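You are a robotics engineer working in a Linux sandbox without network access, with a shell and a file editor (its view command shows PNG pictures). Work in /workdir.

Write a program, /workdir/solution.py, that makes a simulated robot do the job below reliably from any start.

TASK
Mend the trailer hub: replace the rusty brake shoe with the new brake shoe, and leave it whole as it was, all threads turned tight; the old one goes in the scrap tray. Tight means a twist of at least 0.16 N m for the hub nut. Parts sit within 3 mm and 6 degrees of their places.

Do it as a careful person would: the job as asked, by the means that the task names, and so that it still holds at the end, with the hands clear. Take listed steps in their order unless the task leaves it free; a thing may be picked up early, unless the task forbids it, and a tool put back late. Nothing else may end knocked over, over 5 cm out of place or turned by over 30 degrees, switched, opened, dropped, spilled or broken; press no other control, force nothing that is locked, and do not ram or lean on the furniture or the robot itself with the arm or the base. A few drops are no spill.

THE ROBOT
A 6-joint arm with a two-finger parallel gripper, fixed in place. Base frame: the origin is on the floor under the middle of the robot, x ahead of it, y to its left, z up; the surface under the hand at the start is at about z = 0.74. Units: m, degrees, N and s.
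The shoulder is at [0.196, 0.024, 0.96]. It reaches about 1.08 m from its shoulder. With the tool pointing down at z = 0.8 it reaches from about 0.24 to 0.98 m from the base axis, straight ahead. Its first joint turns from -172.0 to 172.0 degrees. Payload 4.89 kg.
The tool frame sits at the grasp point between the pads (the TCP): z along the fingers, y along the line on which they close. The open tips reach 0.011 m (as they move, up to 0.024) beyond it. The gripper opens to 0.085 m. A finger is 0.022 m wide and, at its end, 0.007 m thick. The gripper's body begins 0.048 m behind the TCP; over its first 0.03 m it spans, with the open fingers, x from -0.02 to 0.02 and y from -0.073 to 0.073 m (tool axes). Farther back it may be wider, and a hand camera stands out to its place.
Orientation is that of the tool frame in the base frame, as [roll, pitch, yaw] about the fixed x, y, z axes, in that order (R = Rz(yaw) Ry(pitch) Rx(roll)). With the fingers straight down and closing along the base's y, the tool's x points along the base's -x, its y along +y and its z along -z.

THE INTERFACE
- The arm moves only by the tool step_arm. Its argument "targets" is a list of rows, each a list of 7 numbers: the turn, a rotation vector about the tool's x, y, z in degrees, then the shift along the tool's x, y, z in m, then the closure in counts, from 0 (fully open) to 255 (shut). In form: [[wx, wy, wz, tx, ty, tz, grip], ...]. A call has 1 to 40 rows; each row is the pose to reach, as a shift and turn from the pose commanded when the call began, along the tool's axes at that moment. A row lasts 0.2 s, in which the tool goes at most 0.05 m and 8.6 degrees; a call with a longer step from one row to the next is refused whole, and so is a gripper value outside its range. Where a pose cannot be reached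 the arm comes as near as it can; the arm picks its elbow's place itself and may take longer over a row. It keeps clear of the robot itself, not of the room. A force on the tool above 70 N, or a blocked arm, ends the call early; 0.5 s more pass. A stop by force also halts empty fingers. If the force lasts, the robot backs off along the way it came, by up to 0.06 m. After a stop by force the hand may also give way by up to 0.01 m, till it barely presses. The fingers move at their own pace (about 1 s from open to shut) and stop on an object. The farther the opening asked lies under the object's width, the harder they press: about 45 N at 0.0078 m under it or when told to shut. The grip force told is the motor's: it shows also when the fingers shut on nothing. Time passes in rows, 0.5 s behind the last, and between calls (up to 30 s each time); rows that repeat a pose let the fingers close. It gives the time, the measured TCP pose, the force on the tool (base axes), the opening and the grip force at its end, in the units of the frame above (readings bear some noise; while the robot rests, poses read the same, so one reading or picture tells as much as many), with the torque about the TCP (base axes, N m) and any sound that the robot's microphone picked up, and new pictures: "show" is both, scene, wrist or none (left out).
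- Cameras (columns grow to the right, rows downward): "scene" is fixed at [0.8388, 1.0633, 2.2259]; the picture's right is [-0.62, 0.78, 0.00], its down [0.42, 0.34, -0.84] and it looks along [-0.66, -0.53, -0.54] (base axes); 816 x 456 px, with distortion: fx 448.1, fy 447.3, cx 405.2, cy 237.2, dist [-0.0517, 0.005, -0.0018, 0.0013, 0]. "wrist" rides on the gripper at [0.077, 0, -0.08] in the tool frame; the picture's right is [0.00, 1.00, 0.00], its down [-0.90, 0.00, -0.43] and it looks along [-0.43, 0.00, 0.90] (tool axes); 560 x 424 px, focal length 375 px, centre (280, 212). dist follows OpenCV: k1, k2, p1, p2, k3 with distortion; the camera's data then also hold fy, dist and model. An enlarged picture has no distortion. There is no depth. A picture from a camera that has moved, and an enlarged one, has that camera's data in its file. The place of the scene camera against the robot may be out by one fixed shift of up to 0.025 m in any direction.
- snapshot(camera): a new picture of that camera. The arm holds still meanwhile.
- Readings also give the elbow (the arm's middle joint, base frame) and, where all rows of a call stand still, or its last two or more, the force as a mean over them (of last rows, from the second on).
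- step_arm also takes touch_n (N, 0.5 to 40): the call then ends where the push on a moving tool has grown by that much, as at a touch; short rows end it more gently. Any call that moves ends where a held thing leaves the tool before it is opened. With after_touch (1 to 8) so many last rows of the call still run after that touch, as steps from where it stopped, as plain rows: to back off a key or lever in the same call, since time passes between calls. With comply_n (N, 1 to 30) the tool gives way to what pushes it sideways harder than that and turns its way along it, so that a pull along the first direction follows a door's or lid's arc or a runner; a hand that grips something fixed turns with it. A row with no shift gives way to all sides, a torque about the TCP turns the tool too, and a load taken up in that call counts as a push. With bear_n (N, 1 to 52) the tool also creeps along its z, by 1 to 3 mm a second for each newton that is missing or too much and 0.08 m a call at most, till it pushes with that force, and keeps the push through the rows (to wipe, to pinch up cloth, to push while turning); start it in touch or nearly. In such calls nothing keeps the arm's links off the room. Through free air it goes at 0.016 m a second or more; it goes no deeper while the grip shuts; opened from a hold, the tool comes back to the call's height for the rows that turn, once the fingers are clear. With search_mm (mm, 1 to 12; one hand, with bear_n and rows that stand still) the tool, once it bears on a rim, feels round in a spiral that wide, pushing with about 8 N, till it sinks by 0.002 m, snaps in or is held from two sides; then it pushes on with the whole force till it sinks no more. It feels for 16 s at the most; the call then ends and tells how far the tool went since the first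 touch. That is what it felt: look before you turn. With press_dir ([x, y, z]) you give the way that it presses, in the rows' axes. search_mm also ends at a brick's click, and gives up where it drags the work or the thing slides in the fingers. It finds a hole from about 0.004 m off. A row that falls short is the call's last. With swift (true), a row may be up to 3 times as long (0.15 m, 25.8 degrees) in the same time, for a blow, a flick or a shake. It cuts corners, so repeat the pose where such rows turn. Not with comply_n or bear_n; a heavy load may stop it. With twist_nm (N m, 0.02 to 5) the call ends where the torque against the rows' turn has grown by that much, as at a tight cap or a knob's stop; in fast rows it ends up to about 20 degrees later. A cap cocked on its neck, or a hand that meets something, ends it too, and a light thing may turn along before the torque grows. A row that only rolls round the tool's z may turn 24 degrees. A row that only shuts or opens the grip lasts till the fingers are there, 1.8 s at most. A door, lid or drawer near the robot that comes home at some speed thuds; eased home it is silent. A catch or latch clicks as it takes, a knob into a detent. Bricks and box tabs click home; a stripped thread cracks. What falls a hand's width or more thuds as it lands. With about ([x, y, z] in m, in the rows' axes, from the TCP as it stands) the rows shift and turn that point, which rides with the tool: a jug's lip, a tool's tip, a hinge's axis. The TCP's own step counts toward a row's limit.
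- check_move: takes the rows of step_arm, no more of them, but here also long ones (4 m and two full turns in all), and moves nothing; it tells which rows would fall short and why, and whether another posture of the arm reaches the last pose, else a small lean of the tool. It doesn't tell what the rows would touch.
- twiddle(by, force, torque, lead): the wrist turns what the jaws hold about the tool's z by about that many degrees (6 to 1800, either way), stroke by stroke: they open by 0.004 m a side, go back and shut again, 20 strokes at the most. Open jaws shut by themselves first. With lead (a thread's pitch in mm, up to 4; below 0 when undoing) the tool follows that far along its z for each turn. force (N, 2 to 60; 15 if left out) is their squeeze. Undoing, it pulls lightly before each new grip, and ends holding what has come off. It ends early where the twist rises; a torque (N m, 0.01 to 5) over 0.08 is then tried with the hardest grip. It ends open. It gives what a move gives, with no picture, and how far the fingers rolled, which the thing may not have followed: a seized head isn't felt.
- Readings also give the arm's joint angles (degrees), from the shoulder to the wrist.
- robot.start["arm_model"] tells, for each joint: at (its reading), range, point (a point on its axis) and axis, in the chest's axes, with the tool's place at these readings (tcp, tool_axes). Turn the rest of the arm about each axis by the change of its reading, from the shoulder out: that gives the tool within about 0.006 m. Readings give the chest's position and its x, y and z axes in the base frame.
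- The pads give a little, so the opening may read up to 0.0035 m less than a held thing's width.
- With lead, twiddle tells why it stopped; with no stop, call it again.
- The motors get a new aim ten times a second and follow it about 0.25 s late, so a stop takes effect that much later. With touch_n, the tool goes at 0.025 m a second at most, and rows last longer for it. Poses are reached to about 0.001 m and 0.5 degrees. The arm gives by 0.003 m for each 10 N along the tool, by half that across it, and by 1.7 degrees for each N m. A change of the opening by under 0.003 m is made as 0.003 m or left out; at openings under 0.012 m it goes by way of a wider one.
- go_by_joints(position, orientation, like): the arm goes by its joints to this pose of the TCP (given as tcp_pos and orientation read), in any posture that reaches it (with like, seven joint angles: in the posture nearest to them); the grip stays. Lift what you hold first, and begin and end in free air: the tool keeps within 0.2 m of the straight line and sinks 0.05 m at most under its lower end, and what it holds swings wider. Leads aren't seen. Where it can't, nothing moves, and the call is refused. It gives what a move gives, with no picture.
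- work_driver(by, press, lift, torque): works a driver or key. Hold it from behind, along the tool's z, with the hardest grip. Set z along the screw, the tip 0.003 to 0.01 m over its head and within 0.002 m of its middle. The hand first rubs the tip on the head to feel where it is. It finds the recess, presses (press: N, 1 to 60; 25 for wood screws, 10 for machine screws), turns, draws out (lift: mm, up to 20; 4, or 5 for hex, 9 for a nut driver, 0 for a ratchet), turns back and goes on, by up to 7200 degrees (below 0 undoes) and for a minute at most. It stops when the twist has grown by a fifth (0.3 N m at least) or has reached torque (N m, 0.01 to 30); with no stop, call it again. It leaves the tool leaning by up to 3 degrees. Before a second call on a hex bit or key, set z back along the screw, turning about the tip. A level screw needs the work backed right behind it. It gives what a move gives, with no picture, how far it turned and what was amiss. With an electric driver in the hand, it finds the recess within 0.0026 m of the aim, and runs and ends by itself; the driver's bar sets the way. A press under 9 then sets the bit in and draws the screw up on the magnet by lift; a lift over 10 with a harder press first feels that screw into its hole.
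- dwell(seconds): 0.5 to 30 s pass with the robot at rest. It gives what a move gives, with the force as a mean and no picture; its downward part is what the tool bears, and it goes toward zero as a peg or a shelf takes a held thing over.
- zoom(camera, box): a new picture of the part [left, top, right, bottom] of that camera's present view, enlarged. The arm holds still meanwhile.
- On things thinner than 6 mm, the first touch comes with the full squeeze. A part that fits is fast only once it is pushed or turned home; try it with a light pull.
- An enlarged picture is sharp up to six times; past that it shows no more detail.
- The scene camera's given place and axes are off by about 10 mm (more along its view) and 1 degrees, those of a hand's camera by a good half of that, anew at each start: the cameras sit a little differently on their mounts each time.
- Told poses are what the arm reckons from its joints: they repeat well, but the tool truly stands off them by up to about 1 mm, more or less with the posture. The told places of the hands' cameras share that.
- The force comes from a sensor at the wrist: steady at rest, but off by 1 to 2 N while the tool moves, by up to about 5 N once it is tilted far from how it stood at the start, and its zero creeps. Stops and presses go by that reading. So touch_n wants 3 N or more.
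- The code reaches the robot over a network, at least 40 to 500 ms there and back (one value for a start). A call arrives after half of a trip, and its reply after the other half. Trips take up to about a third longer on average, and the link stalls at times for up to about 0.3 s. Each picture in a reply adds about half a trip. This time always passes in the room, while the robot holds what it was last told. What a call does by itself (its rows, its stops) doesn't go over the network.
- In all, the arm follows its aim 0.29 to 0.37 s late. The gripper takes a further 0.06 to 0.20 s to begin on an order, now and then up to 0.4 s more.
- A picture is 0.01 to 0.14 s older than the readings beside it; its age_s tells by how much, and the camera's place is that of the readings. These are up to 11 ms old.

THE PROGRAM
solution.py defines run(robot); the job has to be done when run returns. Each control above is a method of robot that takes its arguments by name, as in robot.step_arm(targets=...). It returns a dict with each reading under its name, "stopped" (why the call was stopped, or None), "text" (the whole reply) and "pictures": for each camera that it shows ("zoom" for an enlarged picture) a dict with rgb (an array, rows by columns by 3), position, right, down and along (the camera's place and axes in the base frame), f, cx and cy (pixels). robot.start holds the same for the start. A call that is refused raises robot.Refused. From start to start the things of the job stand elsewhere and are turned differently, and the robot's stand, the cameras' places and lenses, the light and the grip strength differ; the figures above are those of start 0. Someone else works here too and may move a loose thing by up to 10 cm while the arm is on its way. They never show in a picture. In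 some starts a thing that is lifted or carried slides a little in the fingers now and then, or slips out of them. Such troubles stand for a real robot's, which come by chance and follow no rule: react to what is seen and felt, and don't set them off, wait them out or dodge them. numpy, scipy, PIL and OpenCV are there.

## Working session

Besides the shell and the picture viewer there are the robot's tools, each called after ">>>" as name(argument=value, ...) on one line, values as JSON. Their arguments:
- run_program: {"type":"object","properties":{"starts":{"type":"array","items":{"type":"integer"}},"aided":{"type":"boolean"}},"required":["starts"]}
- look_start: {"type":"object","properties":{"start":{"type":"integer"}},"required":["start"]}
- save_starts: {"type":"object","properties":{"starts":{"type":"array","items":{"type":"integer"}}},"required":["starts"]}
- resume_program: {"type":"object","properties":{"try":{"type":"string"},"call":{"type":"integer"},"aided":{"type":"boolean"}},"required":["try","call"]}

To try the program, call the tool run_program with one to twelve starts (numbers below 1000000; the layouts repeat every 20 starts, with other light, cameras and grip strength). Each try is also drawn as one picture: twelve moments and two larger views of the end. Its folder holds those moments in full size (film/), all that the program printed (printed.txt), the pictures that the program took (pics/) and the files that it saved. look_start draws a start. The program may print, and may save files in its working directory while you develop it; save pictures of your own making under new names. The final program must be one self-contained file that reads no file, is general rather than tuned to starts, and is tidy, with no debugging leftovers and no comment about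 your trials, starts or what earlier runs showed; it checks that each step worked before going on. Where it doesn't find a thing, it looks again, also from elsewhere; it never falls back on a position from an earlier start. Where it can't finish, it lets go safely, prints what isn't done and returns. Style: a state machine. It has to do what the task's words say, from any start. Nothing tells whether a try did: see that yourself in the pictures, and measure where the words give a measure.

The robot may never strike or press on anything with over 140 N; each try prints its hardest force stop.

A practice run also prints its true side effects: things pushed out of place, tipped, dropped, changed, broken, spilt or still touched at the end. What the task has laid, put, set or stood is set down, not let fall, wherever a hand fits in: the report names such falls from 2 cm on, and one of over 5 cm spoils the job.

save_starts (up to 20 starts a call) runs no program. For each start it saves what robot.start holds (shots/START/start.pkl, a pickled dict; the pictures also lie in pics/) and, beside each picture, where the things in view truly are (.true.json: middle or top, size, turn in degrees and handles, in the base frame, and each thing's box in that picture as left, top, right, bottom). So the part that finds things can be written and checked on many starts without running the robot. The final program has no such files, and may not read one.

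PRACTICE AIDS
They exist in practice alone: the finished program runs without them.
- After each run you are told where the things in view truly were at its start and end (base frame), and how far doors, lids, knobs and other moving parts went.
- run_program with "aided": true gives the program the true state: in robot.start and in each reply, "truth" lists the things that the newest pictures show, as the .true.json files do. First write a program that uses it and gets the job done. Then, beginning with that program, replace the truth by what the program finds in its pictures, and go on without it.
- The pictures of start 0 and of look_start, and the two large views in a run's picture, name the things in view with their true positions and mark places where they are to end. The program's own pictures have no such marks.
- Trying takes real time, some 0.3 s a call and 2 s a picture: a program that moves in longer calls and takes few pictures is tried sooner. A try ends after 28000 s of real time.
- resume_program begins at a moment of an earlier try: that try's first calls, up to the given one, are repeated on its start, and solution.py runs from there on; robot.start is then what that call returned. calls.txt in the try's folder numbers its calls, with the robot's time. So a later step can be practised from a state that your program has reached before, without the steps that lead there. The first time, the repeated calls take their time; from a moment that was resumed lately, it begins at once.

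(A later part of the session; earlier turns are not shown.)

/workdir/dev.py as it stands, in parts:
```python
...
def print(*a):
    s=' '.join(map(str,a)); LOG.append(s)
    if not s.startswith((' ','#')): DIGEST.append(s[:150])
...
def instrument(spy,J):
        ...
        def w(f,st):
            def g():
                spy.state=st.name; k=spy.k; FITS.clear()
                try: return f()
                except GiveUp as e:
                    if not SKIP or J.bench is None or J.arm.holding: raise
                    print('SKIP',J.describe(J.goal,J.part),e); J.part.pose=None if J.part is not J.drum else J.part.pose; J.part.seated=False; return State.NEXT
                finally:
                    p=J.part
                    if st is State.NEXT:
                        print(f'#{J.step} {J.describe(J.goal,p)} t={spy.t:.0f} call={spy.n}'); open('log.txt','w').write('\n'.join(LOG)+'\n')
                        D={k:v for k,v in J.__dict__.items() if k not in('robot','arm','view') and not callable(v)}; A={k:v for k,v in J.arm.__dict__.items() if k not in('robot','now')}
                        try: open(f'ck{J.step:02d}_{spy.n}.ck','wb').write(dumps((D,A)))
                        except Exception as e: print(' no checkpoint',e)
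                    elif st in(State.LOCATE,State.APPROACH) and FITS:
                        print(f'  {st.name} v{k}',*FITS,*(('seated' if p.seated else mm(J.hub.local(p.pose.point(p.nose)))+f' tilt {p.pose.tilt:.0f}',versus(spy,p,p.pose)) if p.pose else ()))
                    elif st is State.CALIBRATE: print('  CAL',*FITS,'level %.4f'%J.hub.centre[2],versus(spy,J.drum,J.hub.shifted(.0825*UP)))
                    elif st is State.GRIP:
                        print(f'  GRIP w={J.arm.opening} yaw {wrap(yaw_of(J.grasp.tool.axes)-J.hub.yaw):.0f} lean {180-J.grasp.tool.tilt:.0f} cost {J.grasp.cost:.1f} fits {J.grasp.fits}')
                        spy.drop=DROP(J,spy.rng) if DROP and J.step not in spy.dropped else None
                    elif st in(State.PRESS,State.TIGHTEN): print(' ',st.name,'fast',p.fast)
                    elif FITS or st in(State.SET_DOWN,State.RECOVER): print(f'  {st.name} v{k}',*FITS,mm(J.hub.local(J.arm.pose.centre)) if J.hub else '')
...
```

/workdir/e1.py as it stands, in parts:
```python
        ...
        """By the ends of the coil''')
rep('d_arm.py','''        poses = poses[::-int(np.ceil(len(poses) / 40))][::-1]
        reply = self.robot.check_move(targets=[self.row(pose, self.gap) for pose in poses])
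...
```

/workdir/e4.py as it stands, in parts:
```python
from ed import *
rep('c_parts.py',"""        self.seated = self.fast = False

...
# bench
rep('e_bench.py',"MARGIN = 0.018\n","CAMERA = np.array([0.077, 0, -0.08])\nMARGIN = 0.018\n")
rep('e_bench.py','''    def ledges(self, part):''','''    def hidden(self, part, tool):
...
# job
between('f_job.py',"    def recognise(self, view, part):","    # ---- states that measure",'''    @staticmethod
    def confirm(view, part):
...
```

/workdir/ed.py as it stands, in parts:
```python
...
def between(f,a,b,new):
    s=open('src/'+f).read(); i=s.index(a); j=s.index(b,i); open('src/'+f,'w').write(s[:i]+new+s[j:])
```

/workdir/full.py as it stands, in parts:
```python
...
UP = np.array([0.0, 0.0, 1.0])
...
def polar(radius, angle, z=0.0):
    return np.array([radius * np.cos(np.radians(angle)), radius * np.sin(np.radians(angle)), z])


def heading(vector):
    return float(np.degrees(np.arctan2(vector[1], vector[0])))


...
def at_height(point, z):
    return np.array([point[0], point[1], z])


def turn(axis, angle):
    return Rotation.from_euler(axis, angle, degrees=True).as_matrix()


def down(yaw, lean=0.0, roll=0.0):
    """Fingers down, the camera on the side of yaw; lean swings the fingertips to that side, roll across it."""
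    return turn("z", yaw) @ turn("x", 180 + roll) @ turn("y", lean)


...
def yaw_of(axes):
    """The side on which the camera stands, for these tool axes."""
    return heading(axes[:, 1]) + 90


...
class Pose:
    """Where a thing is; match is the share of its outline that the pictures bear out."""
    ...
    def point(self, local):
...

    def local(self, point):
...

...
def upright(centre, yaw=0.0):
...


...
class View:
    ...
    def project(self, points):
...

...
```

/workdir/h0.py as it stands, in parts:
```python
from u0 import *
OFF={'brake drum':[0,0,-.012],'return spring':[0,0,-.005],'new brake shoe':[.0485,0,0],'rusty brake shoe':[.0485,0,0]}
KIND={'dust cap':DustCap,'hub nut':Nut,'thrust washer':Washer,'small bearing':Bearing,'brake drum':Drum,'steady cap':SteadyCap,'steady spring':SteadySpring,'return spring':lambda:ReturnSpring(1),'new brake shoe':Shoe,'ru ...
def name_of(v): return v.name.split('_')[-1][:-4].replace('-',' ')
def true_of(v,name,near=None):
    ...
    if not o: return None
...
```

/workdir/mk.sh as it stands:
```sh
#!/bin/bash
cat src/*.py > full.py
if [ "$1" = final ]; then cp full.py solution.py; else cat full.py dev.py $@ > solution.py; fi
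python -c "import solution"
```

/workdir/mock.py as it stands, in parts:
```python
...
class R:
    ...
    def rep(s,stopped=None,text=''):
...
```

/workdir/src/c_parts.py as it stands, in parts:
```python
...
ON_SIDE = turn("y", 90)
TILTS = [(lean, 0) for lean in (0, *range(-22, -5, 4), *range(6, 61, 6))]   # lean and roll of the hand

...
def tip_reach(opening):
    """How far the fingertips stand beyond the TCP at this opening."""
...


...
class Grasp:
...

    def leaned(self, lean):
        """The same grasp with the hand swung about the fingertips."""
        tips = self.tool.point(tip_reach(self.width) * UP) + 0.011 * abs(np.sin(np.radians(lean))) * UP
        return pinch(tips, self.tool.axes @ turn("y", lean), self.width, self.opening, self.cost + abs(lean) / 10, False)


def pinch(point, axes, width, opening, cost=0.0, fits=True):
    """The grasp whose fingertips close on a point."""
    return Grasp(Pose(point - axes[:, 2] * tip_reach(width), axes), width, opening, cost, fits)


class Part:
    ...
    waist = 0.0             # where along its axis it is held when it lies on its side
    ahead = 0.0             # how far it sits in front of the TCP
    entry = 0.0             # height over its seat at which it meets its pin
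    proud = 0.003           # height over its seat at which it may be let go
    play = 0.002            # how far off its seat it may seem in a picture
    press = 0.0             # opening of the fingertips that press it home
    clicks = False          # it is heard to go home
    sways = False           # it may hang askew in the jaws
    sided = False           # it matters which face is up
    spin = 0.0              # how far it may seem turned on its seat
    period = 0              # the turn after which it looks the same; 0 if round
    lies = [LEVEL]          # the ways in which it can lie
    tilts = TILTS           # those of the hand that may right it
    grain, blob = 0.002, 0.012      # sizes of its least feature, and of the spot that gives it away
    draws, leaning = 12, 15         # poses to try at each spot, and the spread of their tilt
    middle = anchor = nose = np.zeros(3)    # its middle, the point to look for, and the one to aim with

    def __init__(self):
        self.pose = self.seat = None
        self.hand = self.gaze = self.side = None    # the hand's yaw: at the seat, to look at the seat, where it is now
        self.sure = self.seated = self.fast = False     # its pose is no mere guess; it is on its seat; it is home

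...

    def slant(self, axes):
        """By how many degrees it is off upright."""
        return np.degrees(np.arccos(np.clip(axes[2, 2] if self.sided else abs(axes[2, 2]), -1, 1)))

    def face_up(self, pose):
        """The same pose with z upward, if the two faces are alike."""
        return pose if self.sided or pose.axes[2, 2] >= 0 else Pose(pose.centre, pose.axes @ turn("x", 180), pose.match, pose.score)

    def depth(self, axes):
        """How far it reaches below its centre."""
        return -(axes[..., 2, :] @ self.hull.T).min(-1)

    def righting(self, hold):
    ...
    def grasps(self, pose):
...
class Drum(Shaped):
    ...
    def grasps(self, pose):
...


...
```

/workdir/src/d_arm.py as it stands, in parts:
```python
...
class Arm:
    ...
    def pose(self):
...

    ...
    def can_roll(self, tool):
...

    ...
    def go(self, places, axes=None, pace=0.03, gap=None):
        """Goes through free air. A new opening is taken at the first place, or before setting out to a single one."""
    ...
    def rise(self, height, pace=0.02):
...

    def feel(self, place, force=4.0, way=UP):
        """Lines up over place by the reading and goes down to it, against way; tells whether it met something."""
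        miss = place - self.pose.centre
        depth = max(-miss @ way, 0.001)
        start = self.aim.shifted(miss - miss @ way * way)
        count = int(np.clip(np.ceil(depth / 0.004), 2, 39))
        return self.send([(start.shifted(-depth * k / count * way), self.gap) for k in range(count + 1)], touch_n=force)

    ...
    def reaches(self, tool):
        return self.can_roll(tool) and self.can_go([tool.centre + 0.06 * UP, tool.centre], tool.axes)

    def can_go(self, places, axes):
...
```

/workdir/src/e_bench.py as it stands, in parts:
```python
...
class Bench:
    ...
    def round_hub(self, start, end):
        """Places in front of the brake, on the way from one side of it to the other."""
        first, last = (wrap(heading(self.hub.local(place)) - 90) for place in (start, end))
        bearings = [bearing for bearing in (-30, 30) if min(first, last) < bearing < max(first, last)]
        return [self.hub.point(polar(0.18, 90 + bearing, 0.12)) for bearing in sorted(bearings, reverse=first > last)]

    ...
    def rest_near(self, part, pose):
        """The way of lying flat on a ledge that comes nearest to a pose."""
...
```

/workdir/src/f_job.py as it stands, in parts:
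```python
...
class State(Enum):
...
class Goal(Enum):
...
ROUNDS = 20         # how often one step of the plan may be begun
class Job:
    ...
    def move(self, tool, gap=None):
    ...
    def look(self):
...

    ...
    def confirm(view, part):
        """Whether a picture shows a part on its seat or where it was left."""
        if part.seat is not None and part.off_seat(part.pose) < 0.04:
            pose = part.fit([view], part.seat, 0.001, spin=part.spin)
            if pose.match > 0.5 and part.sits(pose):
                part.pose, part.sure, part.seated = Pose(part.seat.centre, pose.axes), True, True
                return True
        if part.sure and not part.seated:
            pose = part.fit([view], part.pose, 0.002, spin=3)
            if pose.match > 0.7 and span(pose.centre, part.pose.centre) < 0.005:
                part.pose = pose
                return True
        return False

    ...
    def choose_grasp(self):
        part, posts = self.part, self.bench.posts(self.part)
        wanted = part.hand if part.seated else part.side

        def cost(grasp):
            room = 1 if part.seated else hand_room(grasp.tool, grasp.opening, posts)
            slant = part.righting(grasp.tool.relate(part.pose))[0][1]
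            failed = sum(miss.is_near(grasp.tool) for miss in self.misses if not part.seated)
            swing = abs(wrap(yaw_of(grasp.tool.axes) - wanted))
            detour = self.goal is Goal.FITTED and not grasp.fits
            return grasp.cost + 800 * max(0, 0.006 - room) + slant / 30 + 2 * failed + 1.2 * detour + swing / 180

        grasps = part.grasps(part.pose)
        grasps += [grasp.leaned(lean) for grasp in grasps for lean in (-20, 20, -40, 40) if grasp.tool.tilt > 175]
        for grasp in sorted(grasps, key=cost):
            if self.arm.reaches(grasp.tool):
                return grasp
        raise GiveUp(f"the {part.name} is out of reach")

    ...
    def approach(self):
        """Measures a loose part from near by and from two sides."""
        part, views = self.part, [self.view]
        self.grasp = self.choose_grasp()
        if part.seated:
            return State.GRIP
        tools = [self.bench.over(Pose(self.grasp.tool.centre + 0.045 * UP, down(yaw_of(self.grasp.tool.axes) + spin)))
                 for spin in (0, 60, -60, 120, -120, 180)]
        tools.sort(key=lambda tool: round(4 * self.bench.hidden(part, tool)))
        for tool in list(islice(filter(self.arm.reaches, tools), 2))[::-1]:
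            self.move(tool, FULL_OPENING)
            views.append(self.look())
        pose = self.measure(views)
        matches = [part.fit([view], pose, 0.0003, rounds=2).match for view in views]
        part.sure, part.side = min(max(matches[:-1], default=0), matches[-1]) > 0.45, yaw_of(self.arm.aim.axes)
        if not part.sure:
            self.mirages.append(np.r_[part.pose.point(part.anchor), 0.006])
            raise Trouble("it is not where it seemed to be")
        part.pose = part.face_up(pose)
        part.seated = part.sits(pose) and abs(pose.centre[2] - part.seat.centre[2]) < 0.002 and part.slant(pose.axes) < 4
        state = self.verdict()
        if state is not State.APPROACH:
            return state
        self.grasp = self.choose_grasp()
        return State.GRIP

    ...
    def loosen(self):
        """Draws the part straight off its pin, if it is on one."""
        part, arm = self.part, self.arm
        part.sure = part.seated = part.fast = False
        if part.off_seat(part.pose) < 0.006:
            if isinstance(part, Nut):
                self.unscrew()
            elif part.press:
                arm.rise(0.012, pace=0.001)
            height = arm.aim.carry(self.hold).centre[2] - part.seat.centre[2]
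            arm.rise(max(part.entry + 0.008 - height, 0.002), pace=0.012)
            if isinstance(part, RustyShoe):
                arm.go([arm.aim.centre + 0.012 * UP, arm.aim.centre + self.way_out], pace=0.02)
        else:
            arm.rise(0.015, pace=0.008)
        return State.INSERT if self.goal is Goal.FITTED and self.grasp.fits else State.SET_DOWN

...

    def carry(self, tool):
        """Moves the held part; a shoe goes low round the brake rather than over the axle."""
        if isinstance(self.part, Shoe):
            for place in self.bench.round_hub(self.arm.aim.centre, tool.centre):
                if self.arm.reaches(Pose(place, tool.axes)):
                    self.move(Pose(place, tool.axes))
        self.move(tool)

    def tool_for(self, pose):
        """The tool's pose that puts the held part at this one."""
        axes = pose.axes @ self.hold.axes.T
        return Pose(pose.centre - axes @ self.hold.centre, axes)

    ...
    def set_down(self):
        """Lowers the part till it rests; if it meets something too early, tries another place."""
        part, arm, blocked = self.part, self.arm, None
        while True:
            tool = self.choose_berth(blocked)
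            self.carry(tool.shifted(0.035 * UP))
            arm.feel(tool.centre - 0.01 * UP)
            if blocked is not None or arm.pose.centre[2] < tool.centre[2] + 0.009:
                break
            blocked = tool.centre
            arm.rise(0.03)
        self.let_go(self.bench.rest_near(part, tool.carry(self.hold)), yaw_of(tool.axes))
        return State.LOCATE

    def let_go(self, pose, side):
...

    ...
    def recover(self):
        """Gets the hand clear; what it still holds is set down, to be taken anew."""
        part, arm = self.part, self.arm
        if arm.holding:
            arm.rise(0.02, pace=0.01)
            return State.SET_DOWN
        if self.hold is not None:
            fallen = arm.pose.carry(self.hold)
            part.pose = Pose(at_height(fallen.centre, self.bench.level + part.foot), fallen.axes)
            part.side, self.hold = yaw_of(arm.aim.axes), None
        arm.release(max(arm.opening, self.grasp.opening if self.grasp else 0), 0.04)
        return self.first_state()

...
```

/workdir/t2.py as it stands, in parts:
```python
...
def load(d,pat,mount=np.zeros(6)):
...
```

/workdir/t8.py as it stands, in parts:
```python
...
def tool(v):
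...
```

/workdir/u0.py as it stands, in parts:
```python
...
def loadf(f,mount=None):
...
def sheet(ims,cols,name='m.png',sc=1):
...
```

View /workdir/m.png

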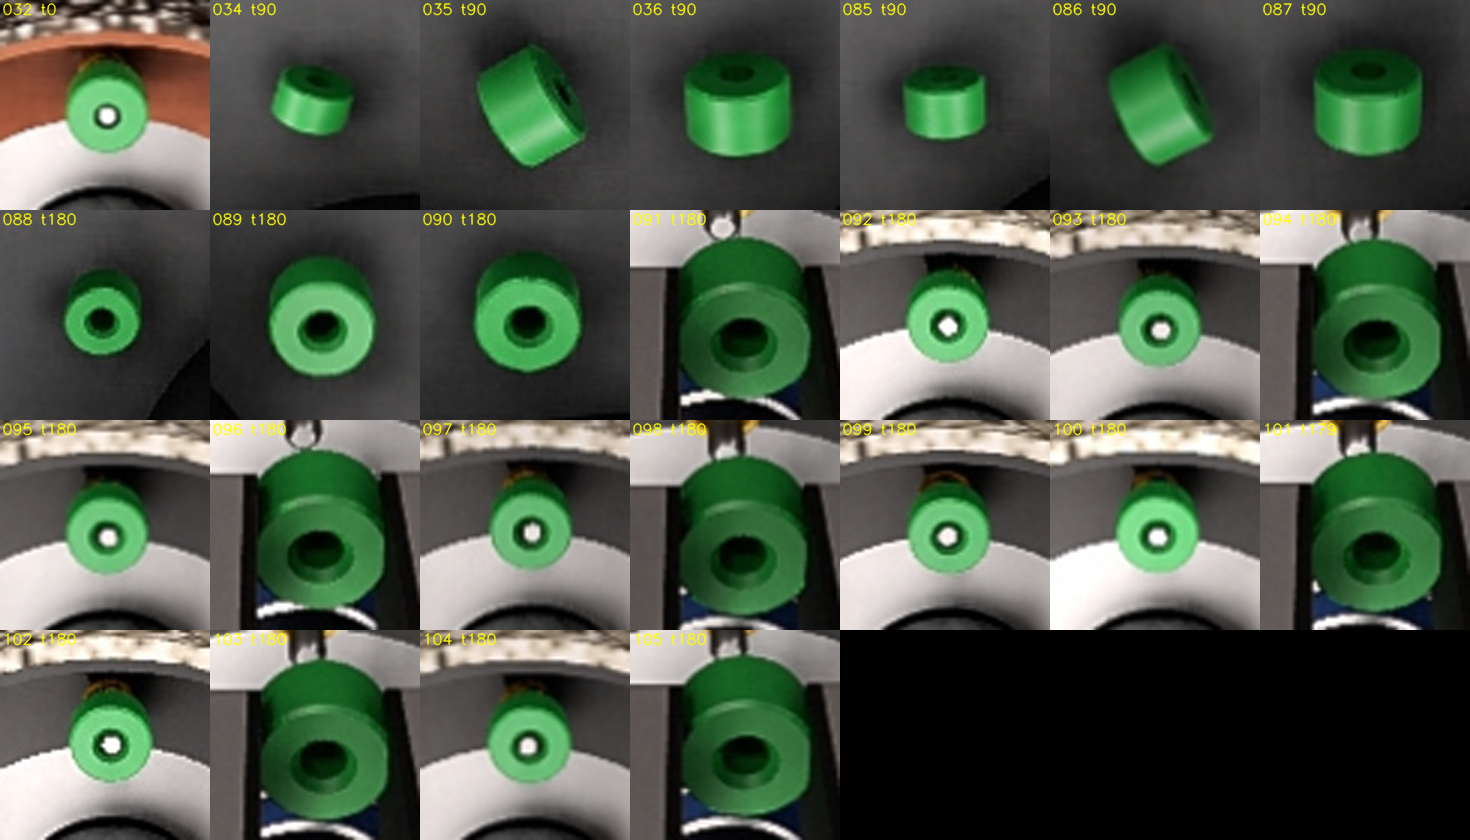

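```bash
cd /workdir && python - <<'E'
from h0 import *
import os,collections
D=collections.defaultdict(list)
for f in sorted(glob.glob('runs/03[5-9]*/v*.pkl')+glob.glob('runs/04*/v*.pkl')):
    if not any(s in f for s in('APPROACH','INSERT')): continue
    n=f.split('_')[-1][:-4].replace('-',' ')
    if n not in('hub nut','thrust washer','small bearing','steady spring','steady cap','new brake shoe'): continue
    r=pickle.load(open(f,'rb')); tcp=np.array(r[1]['tcp_pos'])
    o=[o for o in r[2] if o['name']==n.replace('new ','') and 'centre' in o]
    if not o: continue
    o=min(o,key=lambda o:np.linalg.norm(o['centre']-tcp))
    if o['tilt']<10 or o['tilt']>170: D[n,'INSERT' in f,o['tilt']>90].append((f,o))
ims=[]
for k in sorted(D):
    print(k,len(D[k]))
    if k[0]=='new brake shoe': continue
    if (k[0],k[1],True) not in D: continue
    for f,o in (D[k][0],D[k][len(D[k])//2],D[k][-1]):
        v=loadf(f); x,y=v.project(np.array(o['centre'])); s=int(375*2.6*KIND[k[0]].radius/np.linalg.norm(v.position-o['centre']))+10
        im=cv2.getRectSubPix(v.picture['rgb'][:,:,::-1].copy(),(s,s),(float(x),float(y))); im=cv2.resize(im,(220,220),interpolation=cv2.INTER_CUBIC)
        cv2.putText(im,f"{f[5:8]} {f.split('/')[1][9:]} {f.split('/')[-1][1:4]} t{o['tilt']}",(2,14),0,.5,(0,255,255),1,16); ims.append(im)
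sheet(ims,6)
E
```

```text
('hub nut', False, False) 32
('hub nut', True, False) 11
('new brake shoe', False, False) 40
('new brake shoe', True, False) 12
('small bearing', False, False) 28
('small bearing', True, False) 11
('steady cap', False, False) 28
('steady cap', False, True) 2
('steady cap', True, False) 11
('steady cap', True, True) 7
('steady spring', False, False) 38
('steady spring', True, False) 12
('thrust washer', False, False) 28
('thrust washer', False, True) 10
('thrust washer', True, False) 9
('thrust washer', True, True) 2
```

View /workdir/m.png

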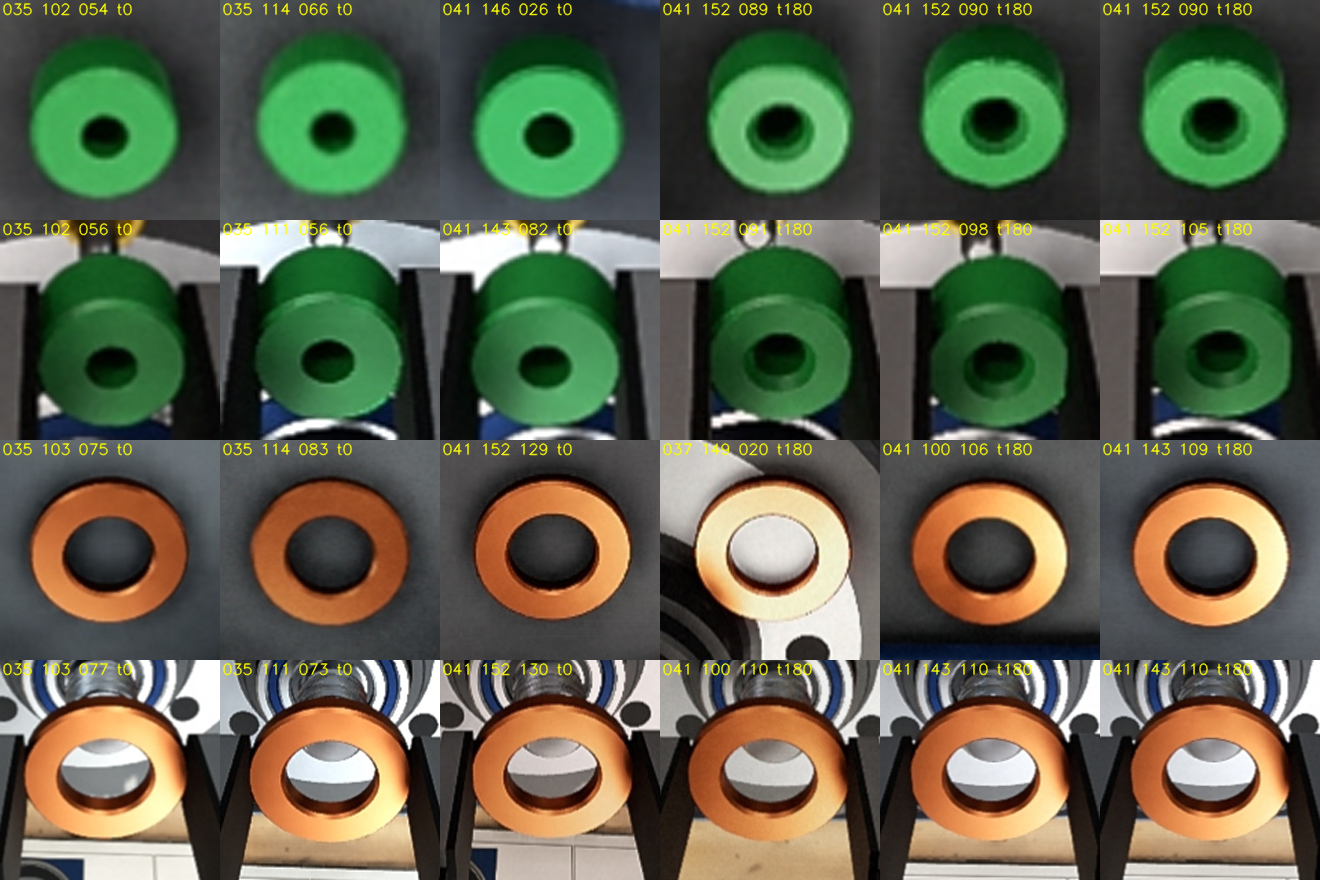

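```bash
cd /workdir && cp -r src src_041 && cat > e5.py <<'E'
from ed import *
# leaned grasps by the lower corner of the pads; more lean for righting
rep('c_parts.py','*range(6, 61, 6))]','*range(6, 67, 6))]')
between('c_parts.py','    def leaned(self, lean):','def pinch(','''    def leaned(self, lean):
        """The same grasp with the hand swung, so that the lower corners of the fingertips take hold."""
        axes = self.tool.axes @ turn("y", lean)
        tips = self.tool.point(tip_reach(self.width) * UP) + 0.007 * np.sign(lean) * axes[:, 0] + 0.004 * abs(axes[2, 0]) * UP
        return pinch(tips, axes, self.width, self.opening, self.cost + abs(lean) / 10, False)


''')
rep('f_job.py','for lean in (-20, 20, -40, 40)','for lean in (-30, -15, 20, 40)')
rep('f_job.py',"+ slant / 30 + 2 * failed","+ slant / (30 if slant < 60 else 8) + 2 * failed")
rep('c_parts.py','''    sided = False           # it matters which face is up
''','''    sided = False           # its outline tells which face is up
''')
rep('c_parts.py','''        self.sure = self.seated = self.fast = False ''','''        self.up = None      # about where its upper face looks, once it has been found upside down
        self.sure = self.seated = self.fast = False ''')
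between('c_parts.py','    def slant(self, axes):','    def depth(','''    def slant(self, axes):
        """By how many degrees it is off upright."""
        tilt = Pose(np.zeros(3), axes).tilt
        return tilt if self.sided or self.up is not None else min(tilt, 180 - tilt)

    def face_up(self, pose):
        """The same pose with z on its upper face, where the outline leaves that open."""
        if self.sided or pose.axes[:, 2] @ (UP if self.up is None else self.up) >= 0:
            return pose
        return Pose(pose.centre, pose.axes @ turn("x", 180), pose.match, pose.score)

''')
rep('f_job.py','''                part.pose, part.sure, part.seated = Pose(part.seat.centre, pose.axes), True, True
''','''                part.pose = part.face_up(Pose(part.seat.centre, pose.axes))
                part.sure, part.seated = True, part.pose.tilt < 90
''')
rep('f_job.py',"< 0.002 and part.slant(pose.axes) < 4","< 0.002 and part.pose.tilt < 4")
rep('f_job.py','''        self.let_go(self.bench.rest_near(part, tool.carry(self.hold)), yaw_of(tool.axes))
''','''        pose = tool.carry(self.hold)
        if part.up is not None:
            part.up = pose.axes[:, 2]
        self.let_go(self.bench.rest_near(part, pose), yaw_of(tool.axes))
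''')
rep('f_job.py',"part.side, self.hold = yaw_of(arm.aim.axes), None","part.side, part.up, self.hold = yaw_of(arm.aim.axes), None, None")
# reach
rep('d_arm.py','''        return self.can_roll(tool) and self.can_go([tool.centre + 0.06 * UP, tool.centre], tool.axes)
''','''        """Whether the tool can come down to a pose, from higher up the more it leans."""
        height = 0.06 + 0.25 * np.hypot(*tool.axes[:2, 2])
        return self.can_roll(tool) and self.can_go([tool.centre + height * UP, tool.centre], tool.axes)
''')
rep('d_arm.py','''    def feel(self,''','''    def ease(self):
        """Draws in an arm that has come to its full stretch."""
        if self.now["joint angles"][3] < 15:
            self.go([self.aim.centre + polar(0.06, heading(self.base - self.aim.centre), 0.02)], pace=0.02)

    def feel(self,''')
rep('f_job.py','''        part, arm = self.part, self.arm
        if arm.holding:
            arm.rise(0.02''','''        part, arm = self.part, self.arm
        arm.ease()
        if arm.holding:
            arm.rise(0.02''')
# the shoe's way
rep('e_bench.py','polar(0.18, 90 + bearing, 0.12)','polar(0.165, 90 + bearing, 0.12)')
between('f_job.py','    def carry(self, tool):','    def tool_for(','''    def carry(self, tool):
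        """Moves the held part; a shoe goes low round the brake, its ends turned away from the bench's edge."""
        if isinstance(self.part, Shoe):
            axes = down(yaw_of(tool.axes) + self.facing - tool.carry(self.hold).yaw)
            for place in self.bench.round_hub(self.arm.aim.centre, tool.centre):
                if self.arm.reaches(Pose(place, axes)):
                    self.move(Pose(place, axes))
        self.move(tool)

''')
E
python e5.py
cat > flip1.py <<'E'
def prepare(J,spy):
    cap,nut,washer,bearing,_=J.hub_parts
    J.plan=[(Goal.HUB,None),*((Goal.PARKED,p) for p in(cap,nut,washer,bearing)),*((Goal.FITTED,p) for p in(bearing,washer,nut)),*((Goal.PARKED,p) for p in(nut,washer,bearing))]
    f=J.next
    def nxt():
        s=f()
        if J.goal is Goal.FITTED and J.part in(nut,bearing) and s is not State.DONE: J.part.up=-UP; J.part.pose=J.part.face_up(J.part.pose)
        return s
    J.next=nxt
    global ROUNDS; ROUNDS=7
SKIP=True
E
./mk.sh flip1.py && python mock.py | tail -42
```

```text
  205 SET_DOWN  steady cap [-0.144  0.06   0.065] yaw -180 room 0.023 cpu 0.2
  216 GRIP      steady spring [-0.057  0.     0.075] yaw -180 room 0.000 cpu 0.1
  226 SET_DOWN  steady spring [-0.13   0.015  0.067] yaw -180 room 0.010 cpu 0.2
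  240 GRIP      return spring [-0.     0.041  0.073] yaw 90 room 0.003 cpu 0.2
  250 SET_DOWN  return spring [0.077 0.077 0.077] yaw 45 room 0.005 cpu 0.2
  266 GRIP      return spring [ 0.    -0.041  0.073] yaw 90 room -0.004 cpu 0.2
  276 SET_DOWN  return spring [-0.077  0.077  0.077] yaw 135 room 0.005 cpu 0.2
  298 GRIP      rusty brake shoe [-0.07   0.025  0.074] yaw 70 room -0.011 cpu 0.2
  317 SET_DOWN  rusty brake shoe [0.307 0.107 0.088] yaw 70 room 0.012 cpu 0.4
  332 APPROACH  new brake shoe [0.179 0.029 0.089] yaw 130 room 0.049 cpu 1.9
  337 GRIP      new brake shoe [0.183 0.023 0.044] yaw 130 room 0.035 cpu 0.0
  359 INSERT    new brake shoe [-0.07  -0.025  0.114] yaw 110 room -0.011 cpu 0.5
  375 APPROACH  return spring [-0.077  0.077  0.082] yaw 135 room 0.013 cpu 1.3
  380 GRIP      return spring [-0.088  0.088  0.037] yaw 135 room 0.003 cpu 0.1
  390 INSERT    return spring [ 0.    -0.041  0.113] yaw 90 room -0.004 cpu 0.2
  409 APPROACH  return spring [0.077 0.077 0.082] yaw 45 room 0.013 cpu 1.5
  414 GRIP      return spring [0.088 0.088 0.037] yaw 45 room 0.004 cpu 0.1
  424 INSERT    return spring [-0.     0.041  0.113] yaw 90 room 0.005 cpu 0.2
  440 APPROACH  steady spring [-0.13   0.015  0.072] yaw -180 room 0.013 cpu 3.5
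  445 GRIP      steady spring [-0.144  0.015  0.027] yaw -180 room 0.010 cpu 0.1
  455 INSERT    steady spring [-0.057  0.     0.115] yaw -180 room 0.000 cpu 0.2
  468 APPROACH  steady cap [-0.144  0.06   0.07 ] yaw -180 room 0.019 cpu 3.0
  474 GRIP      steady cap [-0.156  0.06   0.025] yaw -180 room 0.023 cpu 0.0
  483 INSERT    steady cap [-0.057  0.     0.127] yaw -180 room 0.001 cpu 0.1
  510 APPROACH  brake drum [-0.26  -0.045  0.113] yaw 90 room 0.078 cpu 0.7
  514 GRIP      brake drum [-0.26  -0.049  0.068] yaw 90 room 0.081 cpu 0.0
  530 INSERT    brake drum [0.   0.   0.14] yaw 90 room 0.005 cpu 0.2
  543 APPROACH  small bearing [-0.16   0.138  0.073] yaw 90 room 0.015 cpu 2.3
  548 GRIP      small bearing [-0.16   0.148  0.028] yaw 90 room 0.011 cpu 0.0
  559 INSERT    small bearing [0.    0.    0.171] yaw 90 room 0.003 cpu 0.1
  580 APPROACH  thrust washer [0.033 0.142 0.068] yaw 90 room 0.010 cpu 2.4
  586 GRIP      thrust washer [0.033 0.156 0.023] yaw 90 room 0.016 cpu 0.1
  596 INSERT    thrust washer [0.    0.    0.181] yaw 90 room 0.003 cpu 0.1
  610 APPROACH  hub nut [-0.033  0.142  0.071] yaw 90 room 0.016 cpu 1.3
  616 GRIP      hub nut [-0.033  0.157  0.026] yaw 90 room 0.031 cpu 0.1
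  624 INSERT    hub nut [0.   0.   0.15] yaw 90 room 0.011 cpu 0.1
  686 TIGHTEN   hub nut [0.   0.   0.19] yaw 90 room 0.005 cpu 0.0
  700 APPROACH  dust cap [-0.245  0.115  0.094] yaw 90 room 0.095 cpu 2.6
  706 GRIP      dust cap [-0.245  0.102  0.049] yaw 90 room 0.085 cpu 0.1
  717 INSERT    dust cap [0.   0.   0.19] yaw 90 room 0.016 cpu 0.2
The hub has its new shoe and is whole again; the rusty shoe is in the scrap tray.
729.6244313725545 385 86
```

>>> run_program(starts=[101], aided=true)

```text
start 101: the program ran to its end; ended at 664 s after 348 calls; force stops 0; side effects: none; picture: runs/043_start101/film.png
truly, at the start (base frame, m): brake shoe middle [0.726, -0.084, 0.761], turned -101.0 degrees; brake drum middle [0.665, -0.283, 0.815], turned -135.0 degrees; dust cap middle [0.665, -0.283, 0.87], turned -135.0 degrees; shoe scrap top [0.849, 0.007, 0.749], turned -135.0 degrees; stub axle stand middle [0.665, -0.283, 0.816], turned -135.0 degrees; brake pan middle [0.651, -0.268, 0.746], turned -135.0 degrees
truly, at the end (base frame, m): brake shoe middle [0.727, -0.084, 0.761], turned -101.0 degrees; spacer tube middle [0.665, -0.283, 0.823], turned -135.0 degrees; brake drum middle [0.665, -0.282, 0.815], turned -135.0 degrees; small bearing middle [0.454, -0.298, 0.752], turned -129.0 degrees; thrust washer middle [0.588, -0.159, 0.748], turned -135.0 degrees; hub nut middle [0.54, -0.206, 0.753], turned 45.0 degrees; dust cap middle [0.41, -0.375, 0.769], turned -135.0 degrees; shoe scrap top [0.849, 0.007, 0.749], turned -135.0 degrees; stub axle stand middle [0.665, -0.283, 0.816], turned -135.0 degrees; brake pan middle [0.651, -0.268, 0.746], turned -135.0 degrees
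fit the hub nut: it has slid in the fingers
The hub has its new shoe and is whole again; the rusty shoe is in the scrap tray.
END t 664.5 calls 348
```

```bash
cd /workdir && python lg.py '043*' 5 6 7 8 9 10; grep -n "heard" runs/043*/log.txt
```

```text
== 043_start101 END t 664.5 calls 348
#5 fit the small bearing t=206 call=128
  LOCATE v18 1.00/.46d.3t180 (-161 138 7) tilt 180 err(-0 -0 1) tt 0
  APPROACH v19 S[1.00/.45] S[1.00/.45] S[1.00/.42] (-161 138 8) tilt 179 err(-0 -0 1) tt 0
  GRIP w=.0467 yaw 90 lean 30 cost 3.1 fits False
  SET_DOWN v21 (-160 143 189)
fit the small bearing: it has left the fingers
  LOCATE v21 S[1.00/.47] (-157 138 7) tilt 0 err(0 -0 1) tt 0
  GRIP w=.0467 yaw 90 lean 0 cost .0 fits True
   1x in (0.4 0.2 3.4) [-1.3 -0.2  1.1]
  INSERT v24 1.00/.35d.4t0 (0 0 175)
  PRESS fast True
  LOCATE v25 .77/.29d.7t0 seated err(-0 0 1) tt 0
#6 fit the thrust washer t=275 call=175
  LOCATE v26 1.00/.65d.3t0 (33 141 3) tilt 0 err(-0 -0 0) tt 0
  GRIP w=.0381 yaw 90 lean 0 cost .0 fits True
   1x in (-0.2 -0.0 -0.2) [ 0.  -0.7  0.9]
  INSERT v29 .86/.33d.7t0 (0 0 181)
  LOCATE v30 .68/.31d.5t0 seated err(-0 0 0) tt 0
#7 fit the hub nut t=304 call=198
  LOCATE v31 1.00/.89d.2t180 (-33 142 8) tilt 180 err(-0 0 0) tt 0
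  APPROACH v32 S[1.00/.88] S[1.00/.80] S[1.00/.85] (-33 142 8) tilt 179 err(-0 0 0) tt 0
  GRIP w=.0301 yaw 90 lean 30 cost 3.0 fits False
  SET_DOWN v34 (197 141 68)
  LOCATE v34 S[.32/.14] S[1.00/.84] (108 152 10) tilt 2 err(-0 1 2) tt 0
  GRIP w=.0301 yaw 87 lean 0 cost .0 fits True
  INSERT v38 .88/.42d2.3t0 (-0 -0 181)
fit the hub nut: it has slid in the fingers
  SET_DOWN v39 (-33 142 70)
  LOCATE v39 1.00/.88d.2t0 (-33 142 8) tilt 0 err(-0 0 0) tt 0
  GRIP w=.0301 yaw 90 lean 0 cost .0 fits True
   1x in (-0.0 -0.2 6.0) [ 0.4 -0.2  0.6]
  INSERT v42 1.00/.64d.3t0 (0 0 157)
      [269] twiddle []  F [-.2, .0, -.1] w .0451 at (0 0 153)
      [270] twiddle [] the twist at the wrist rose to the torque asked for F [-.5, .4, -.3] w .0454 at (0 0 153)
  TIGHTEN fast True
  LOCATE v43 1.00/.54d.5t0 seated err(-0 0 0) tt 0
#8 take off the hub nut t=536 call=274
  LOCATE v44 1.00/.56d.4t0 seated err(-0 0 0) tt 0
  GRIP w=.0301 yaw 88 lean 0 cost .0 fits True
  SET_DOWN v45 (-33 142 65)
  LOCATE v45 1.00/.84d.7t0 (-34 142 8) tilt 0 err(0 -0 0) tt 0
#9 take off the thrust washer t=618 call=314
  LOCATE v46 .70/.31d.3t0 seated err(-0 0 0) tt 0
  GRIP w=.0381 yaw 90 lean 0 cost .0 fits True
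  SET_DOWN v47 (33 143 64)
  LOCATE v47 1.00/.65d.2t0 (33 142 3) tilt 0 err(-0 -0 0) tt 0
#10 take off the small bearing t=638 call=330
  LOCATE v48 .77/.30d.8t0 seated err(-0 0 1) tt 0
  GRIP w=.0467 yaw 90 lean 0 cost .0 fits True
  SET_DOWN v49 (-160 138 69)
  LOCATE v49 1.00/.47d.1t0 (-160 138 7) tilt 0 err(0 -0 1) tt 0
7:      [37] step_arm ['heard: pop']  F [0.1, 0.0, -0.1] w 0.0496 at (0 -0 162)
```

```bash
cd /workdir && cat > e6.py <<'E'
from ed import *
between('c_parts.py','    def leaned(self, lean):','def pinch(','''    def leaned(self, lean, ground):
        """The same grasp with the hand swung, and moved so that the fingers' lower corners clear the ground."""
        axes = self.tool.axes @ turn("y", lean)
        tips, slope = self.tool.point(tip_reach(self.width) * UP), abs(axes[2, 0])
        lift = max(0, ground + 0.0015 + 0.011 * slope - tips[2])
        slide = np.clip((lift - 0.0025) / slope, 0, 0.007) * np.sign(lean) * axes[:, 0]
        return pinch(tips + at_height(slide, lift), axes, self.width, self.opening, self.cost + abs(lean) / 10, False)


''')
rep('f_job.py','''        grasps = part.grasps(part.pose)
        grasps += [grasp.leaned(lean) for''','''        grasps, ground = part.grasps(part.pose), part.pose.centre[2] - part.depth(part.pose.axes)
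        grasps += [grasp.leaned(lean, ground) for''')
E
python e6.py
cat > flip1.py <<'E'
def prepare(J,spy):
    cap,nut,washer,bearing,_=J.hub_parts
    def tt():
        o=[o for o in spy.truth if o['name']==J.part.name]; return o and (o[0]['tilt'],mm(J.hub.local(np.array(o[0]['centre']))))
    f=J.verdict
    def verdict():
        p=J.part
        if J.goal is Goal.FITTED and p in(nut,bearing) and tt() and not p.seated:
            if tt()[0]<20: p.up=-UP
            elif tt()[0]>160: p.up=None
            p.pose=p.face_up(p.pose)
        return f()
    J.verdict=verdict
    g=J.let_go
    def let_go(pose,side):
        if J.arm.aim.tilt<170:
            J.look(); print('  before',tt(),'tool',round(180-J.arm.aim.tilt),mm(J.hub.local(J.arm.pose.carry(J.hold).centre)),J.arm.force)
        g(pose,side)
    J.let_go=let_go
    global ROUNDS; ROUNDS=9
SKIP=True
E
cat ck.sh; ./ck.sh 043_start101 5 flip1.py; ls runs/043_start101/*.ck
```

```text
#!/bin/bash
# ck.sh run step [extras] : builds a solution that resumes at that step; prints the call number
f=$(ls runs/$1/ck$2_*.ck); echo "CHECKPOINT='$(base64 -w0 $f)'" > ck.py; shift; shift; ./mk.sh ck.py $@; echo $f

runs/043_start101/ck00_0.ck
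runs/043_start101/ck01_29.ck
runs/043_start101/ck02_46.ck
runs/043_start101/ck03_86.ck
runs/043_start101/ck04_111.ck
runs/043_start101/ck05_128.ck
runs/043_start101/ck06_175.ck
runs/043_start101/ck07_198.ck
runs/043_start101/ck08_274.ck
runs/043_start101/ck09_314.ck
runs/043_start101/ck10_330.ck
runs/043_start101/ck11_347.ckls: cannot access 'runs/043_start101/ck5_*.ck': No such file or directory
```

```bash
cd /workdir && ./ck.sh 043_start101 05 flip1.py
```

```text
runs/043_start101/ck05_128.ck
```

>>> resume_program(try="043_start101", call=128, aided=true)

```text
start 101: the program ran to its end; ended at 1021 s after 395 calls; force stops 0; side effects: none; picture: runs/044_start101/film.png
truly, at the start (base frame, m): brake shoe middle [0.726, -0.084, 0.761], turned -101.0 degrees; brake drum middle [0.665, -0.283, 0.815], turned -135.0 degrees; dust cap middle [0.665, -0.283, 0.87], turned -135.0 degrees; shoe scrap top [0.849, 0.007, 0.749], turned -135.0 degrees; stub axle stand middle [0.665, -0.283, 0.816], turned -135.0 degrees; brake pan middle [0.651, -0.268, 0.746], turned -135.0 degrees
truly, at the end (base frame, m): brake shoe middle [0.728, -0.083, 0.761], turned -101.0 degrees; spacer tube middle [0.665, -0.283, 0.823], turned -135.0 degrees; brake drum middle [0.665, -0.283, 0.815], turned -135.0 degrees; small bearing middle [0.455, -0.299, 0.752], turned -128.0 degrees; thrust washer middle [0.579, -0.169, 0.748], turned -142.0 degrees; hub nut middle [0.628, -0.109, 0.76], turned 133.0 degrees; dust cap middle [0.41, -0.375, 0.769], turned -135.0 degrees; shoe scrap top [0.849, 0.007, 0.749], turned -135.0 degrees; stub axle stand middle [0.665, -0.283, 0.816], turned -135.0 degrees; brake pan middle [0.651, -0.268, 0.746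], turned -135.0 degrees
take off the hub nut: it is not where it seemed to be
The hub has its new shoe and is whole again; the rusty shoe is in the scrap tray.
END t 1020.7 calls 395
```

```bash
cd /workdir && python lg.py '044*' 5 7 8 10; grep -n "heard" runs/044*/log.txt
```

```text
== 044_start101 END t 1020.7 calls 395
#5 fit the small bearing t=0 call=0
  LOCATE v0 1.00/.48d.2t0 (-161 138 7) tilt 180 err(-0 0 1) tt 0
  APPROACH v1 S[1.00/.48] S[1.00/.44] S[1.00/.46] (-161 138 8) tilt 180 err(-0 -0 1) tt 0
  GRIP w=.0467 yaw 90 lean 30 cost 3.0 fits False
  SET_DOWN v3 (-161 149 187)
fit the small bearing: it has left the fingers
  LOCATE v3 S[1.00/.48] (-161 137 8) tilt 179 err(-0 0 1) tt 0
  APPROACH v4 S[1.00/.48] S[1.00/.46] S[1.00/.45] (-161 137 8) tilt 180 err(0 0 1) tt 0
  GRIP w=.0467 yaw 90 lean 30 cost 3.0 fits False
  before (96, '(-139 20 24)') tool 66 (-140 20 23) [-.7  3.   1.1]
  SET_DOWN v6 (-195 20 48)
  LOCATE v7 S[.64/.15] S[.22/.08] S[.28/.08] S[.67/.16] S[.23/.07] S[.25/.08] S[.31/.09] S[.22/.07] S[.28/.08] S[.34/.07] S[.30/.07] S[.20/.07] S[.28/.06] S[.28/.07] (-13
  APPROACH v21 S[.67/.16] S[.20/.06] S[.75/.20] (-137 19 23) tilt 90 err(0 0 -0) tt 90
  GRIP w=.0467 yaw 0 lean 0 cost .0 fits False
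  before (161, '(-140 21 16)') tool 66 (-140 21 15) [-1.1  2.7 -.8]
  SET_DOWN v23 (-192 21 39)
  LOCATE v24 1.00/.47d4.9t0 (-145 20 7) tilt 0 err(0 0 1) tt 180
  GRIP w=.0467 yaw 0 lean 0 cost .0 fits True
   1x in (0.3 -0.0 3.5) [-0.8 -0.4  0.6]
  INSERT v27 1.00/.38d.4t0 (1 -0 175)
  PRESS fast True
  LOCATE v28 .77/.31d.9t0 seated err(-0 0 1) tt 180
#7 fit the hub nut t=475 call=152
  LOCATE v34 1.00/.88d.3t0 (-33 142 8) tilt 180 err(-0 0 0) tt 0
  APPROACH v35 S[1.00/.88] S[1.00/.76] S[1.00/.82] (-33 142 8) tilt 179 err(-0 0 0) tt 0
  GRIP w=.0301 yaw 90 lean 30 cost 3.0 fits False
  before (96, '(100 141 29)') tool 66 (100 141 29) [-.8 -.6  .1]
  SET_DOWN v37 (157 141 52)
  LOCATE v38 S[.40/.19] S[.50/.27] S[.37/.23] S[.48/.22] .43/.11d4.4t90 S[.63/.30] S[.73/.30] S[.53/.21] S[.55/.21] S[.77/.30] .55/.21d9.0t90 S[.65/.32] S[.43/.20] S[.53/
  APPROACH v52 S[.77/.30] S[.37/.21] S[.58/.23] (18 -19 104) tilt 120 err(63 -174 89) tt 90
fit the hub nut: it is not where it seemed to be
  LOCATE v54 .52/.16d.2t0 seated err(37 -174 117) tt 90
  GRIP w=.0192 yaw 65 lean 0 cost .0 fits True
fit the hub nut: the fingers have not closed on it
  LOCATE v55 .40/.10d.5t0 S[.70/.27] S[.72/.29] S[.82/.36] S[.50/.28] S[.83/.32] (-9 -0 136) tilt 11 err(31 -180 121) tt 90
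  APPROACH v60 S[.82/.36] S[.62/.23] S[.85/.31] (-5 0 129) tilt 15 err(33 -177 115) tt 90
  GRIP w=.0192 yaw -179 lean 0 cost .2 fits False
fit the hub nut: the fingers have not closed on it
  LOCATE v62 .40/.08d.6t0 .77/.29d.2t15 (-5 0 129) tilt 15 err(33 -177 115) tt 90
  APPROACH v63 S[.67/.28] S[.62/.23] S[.55/.19] (-5 0 129) tilt 15 no truth
fit the hub nut: it is not where it seemed to be
SKIP fit the hub nut too many attempts
#8 take off the hub nut t=748 call=274
  LOCATE v65 S[.72/.29] S[.62/.29] S[.82/.33] S[.63/.31] S[.65/.23] S[.43/.20] S[.45/.21] S[.52/.20] S[.50/.24] S[.63/.25] (-9 -13 100) tilt 59 err(40 -189 85) tt 90
  APPROACH v75 S[.82/.33] S[.63/.27] S[.57/.22] (-9 -13 100) tilt 59 err(40 -189 85) tt 90
take off the hub nut: it is not where it seemed to be
  LOCATE v77 S[.58/.23] .43/.11d.7t0 S[.73/.29] .40/.09d1.4t0 S[.80/.33] S[.50/.29] S[.65/.34] S[.53/.22] .45/.11d4.3t0 S[.75/.33] S[.78/.34] S[.73/.29] S[.43/.20] S[.52/
  APPROACH v91 S[.80/.33] S[.58/.20] S[.62/.33] (92 147 19) tilt 139 err(-2 -4 4) tt 90
#10 take off the small bearing t=994 call=377
  LOCATE v95 .77/.32d.7t0 seated err(-0 0 1) tt 180
  GRIP w=.0467 yaw 90 lean 0 cost .0 fits True
  SET_DOWN v96 (-160 138 68)
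  LOCATE v96 1.00/.48d1.3t0 (-161 137 7) tilt 0 err(-0 -1 1) tt 180
```

```bash
cd /workdir && cat > crop.py <<'E'
import sys
from h0 import *
ims=[]
for f in sorted(f for p in sys.argv[3:] for f in glob.glob(p)):
    v=loadf(f); n=name_of(v); o=true_of(v,n)
    if not o: continue
    x,y=v.project(np.array(o['centre'])); s=int(375*2.8*KIND[n]().radius/np.linalg.norm(v.position-o['centre']))+10; S=int(sys.argv[2])
    if not(0<x<560 and 0<y<424): continue
    im=cv2.getRectSubPix(v.picture['rgb'][:,:,::-1].copy(),(s,s),(float(x),float(y))); im=cv2.resize(im,(S,S),interpolation=cv2.INTER_CUBIC)
    cv2.putText(im,f"{f[5:8]} {f.split('/')[1][9:]} {f.split('/')[-1][1:4]} t{o['tilt']}",(2,14),0,.5,(0,255,255),1,16); ims.append(im)
sheet(ims,int(sys.argv[1]))
E
python crop.py 7 200 'runs/044*/v00[1789]*' 'runs/044*/v010*' 'runs/044*/v02[1256]*' 'runs/044*/v03[5789]*' 'runs/044*/v04[0-2]*' 'runs/044*/v09[1-4]*' 'runs/041*152/v13[5-9]*' 'runs/041*152/v14[0-4]*'
```

```text
(no output)
```

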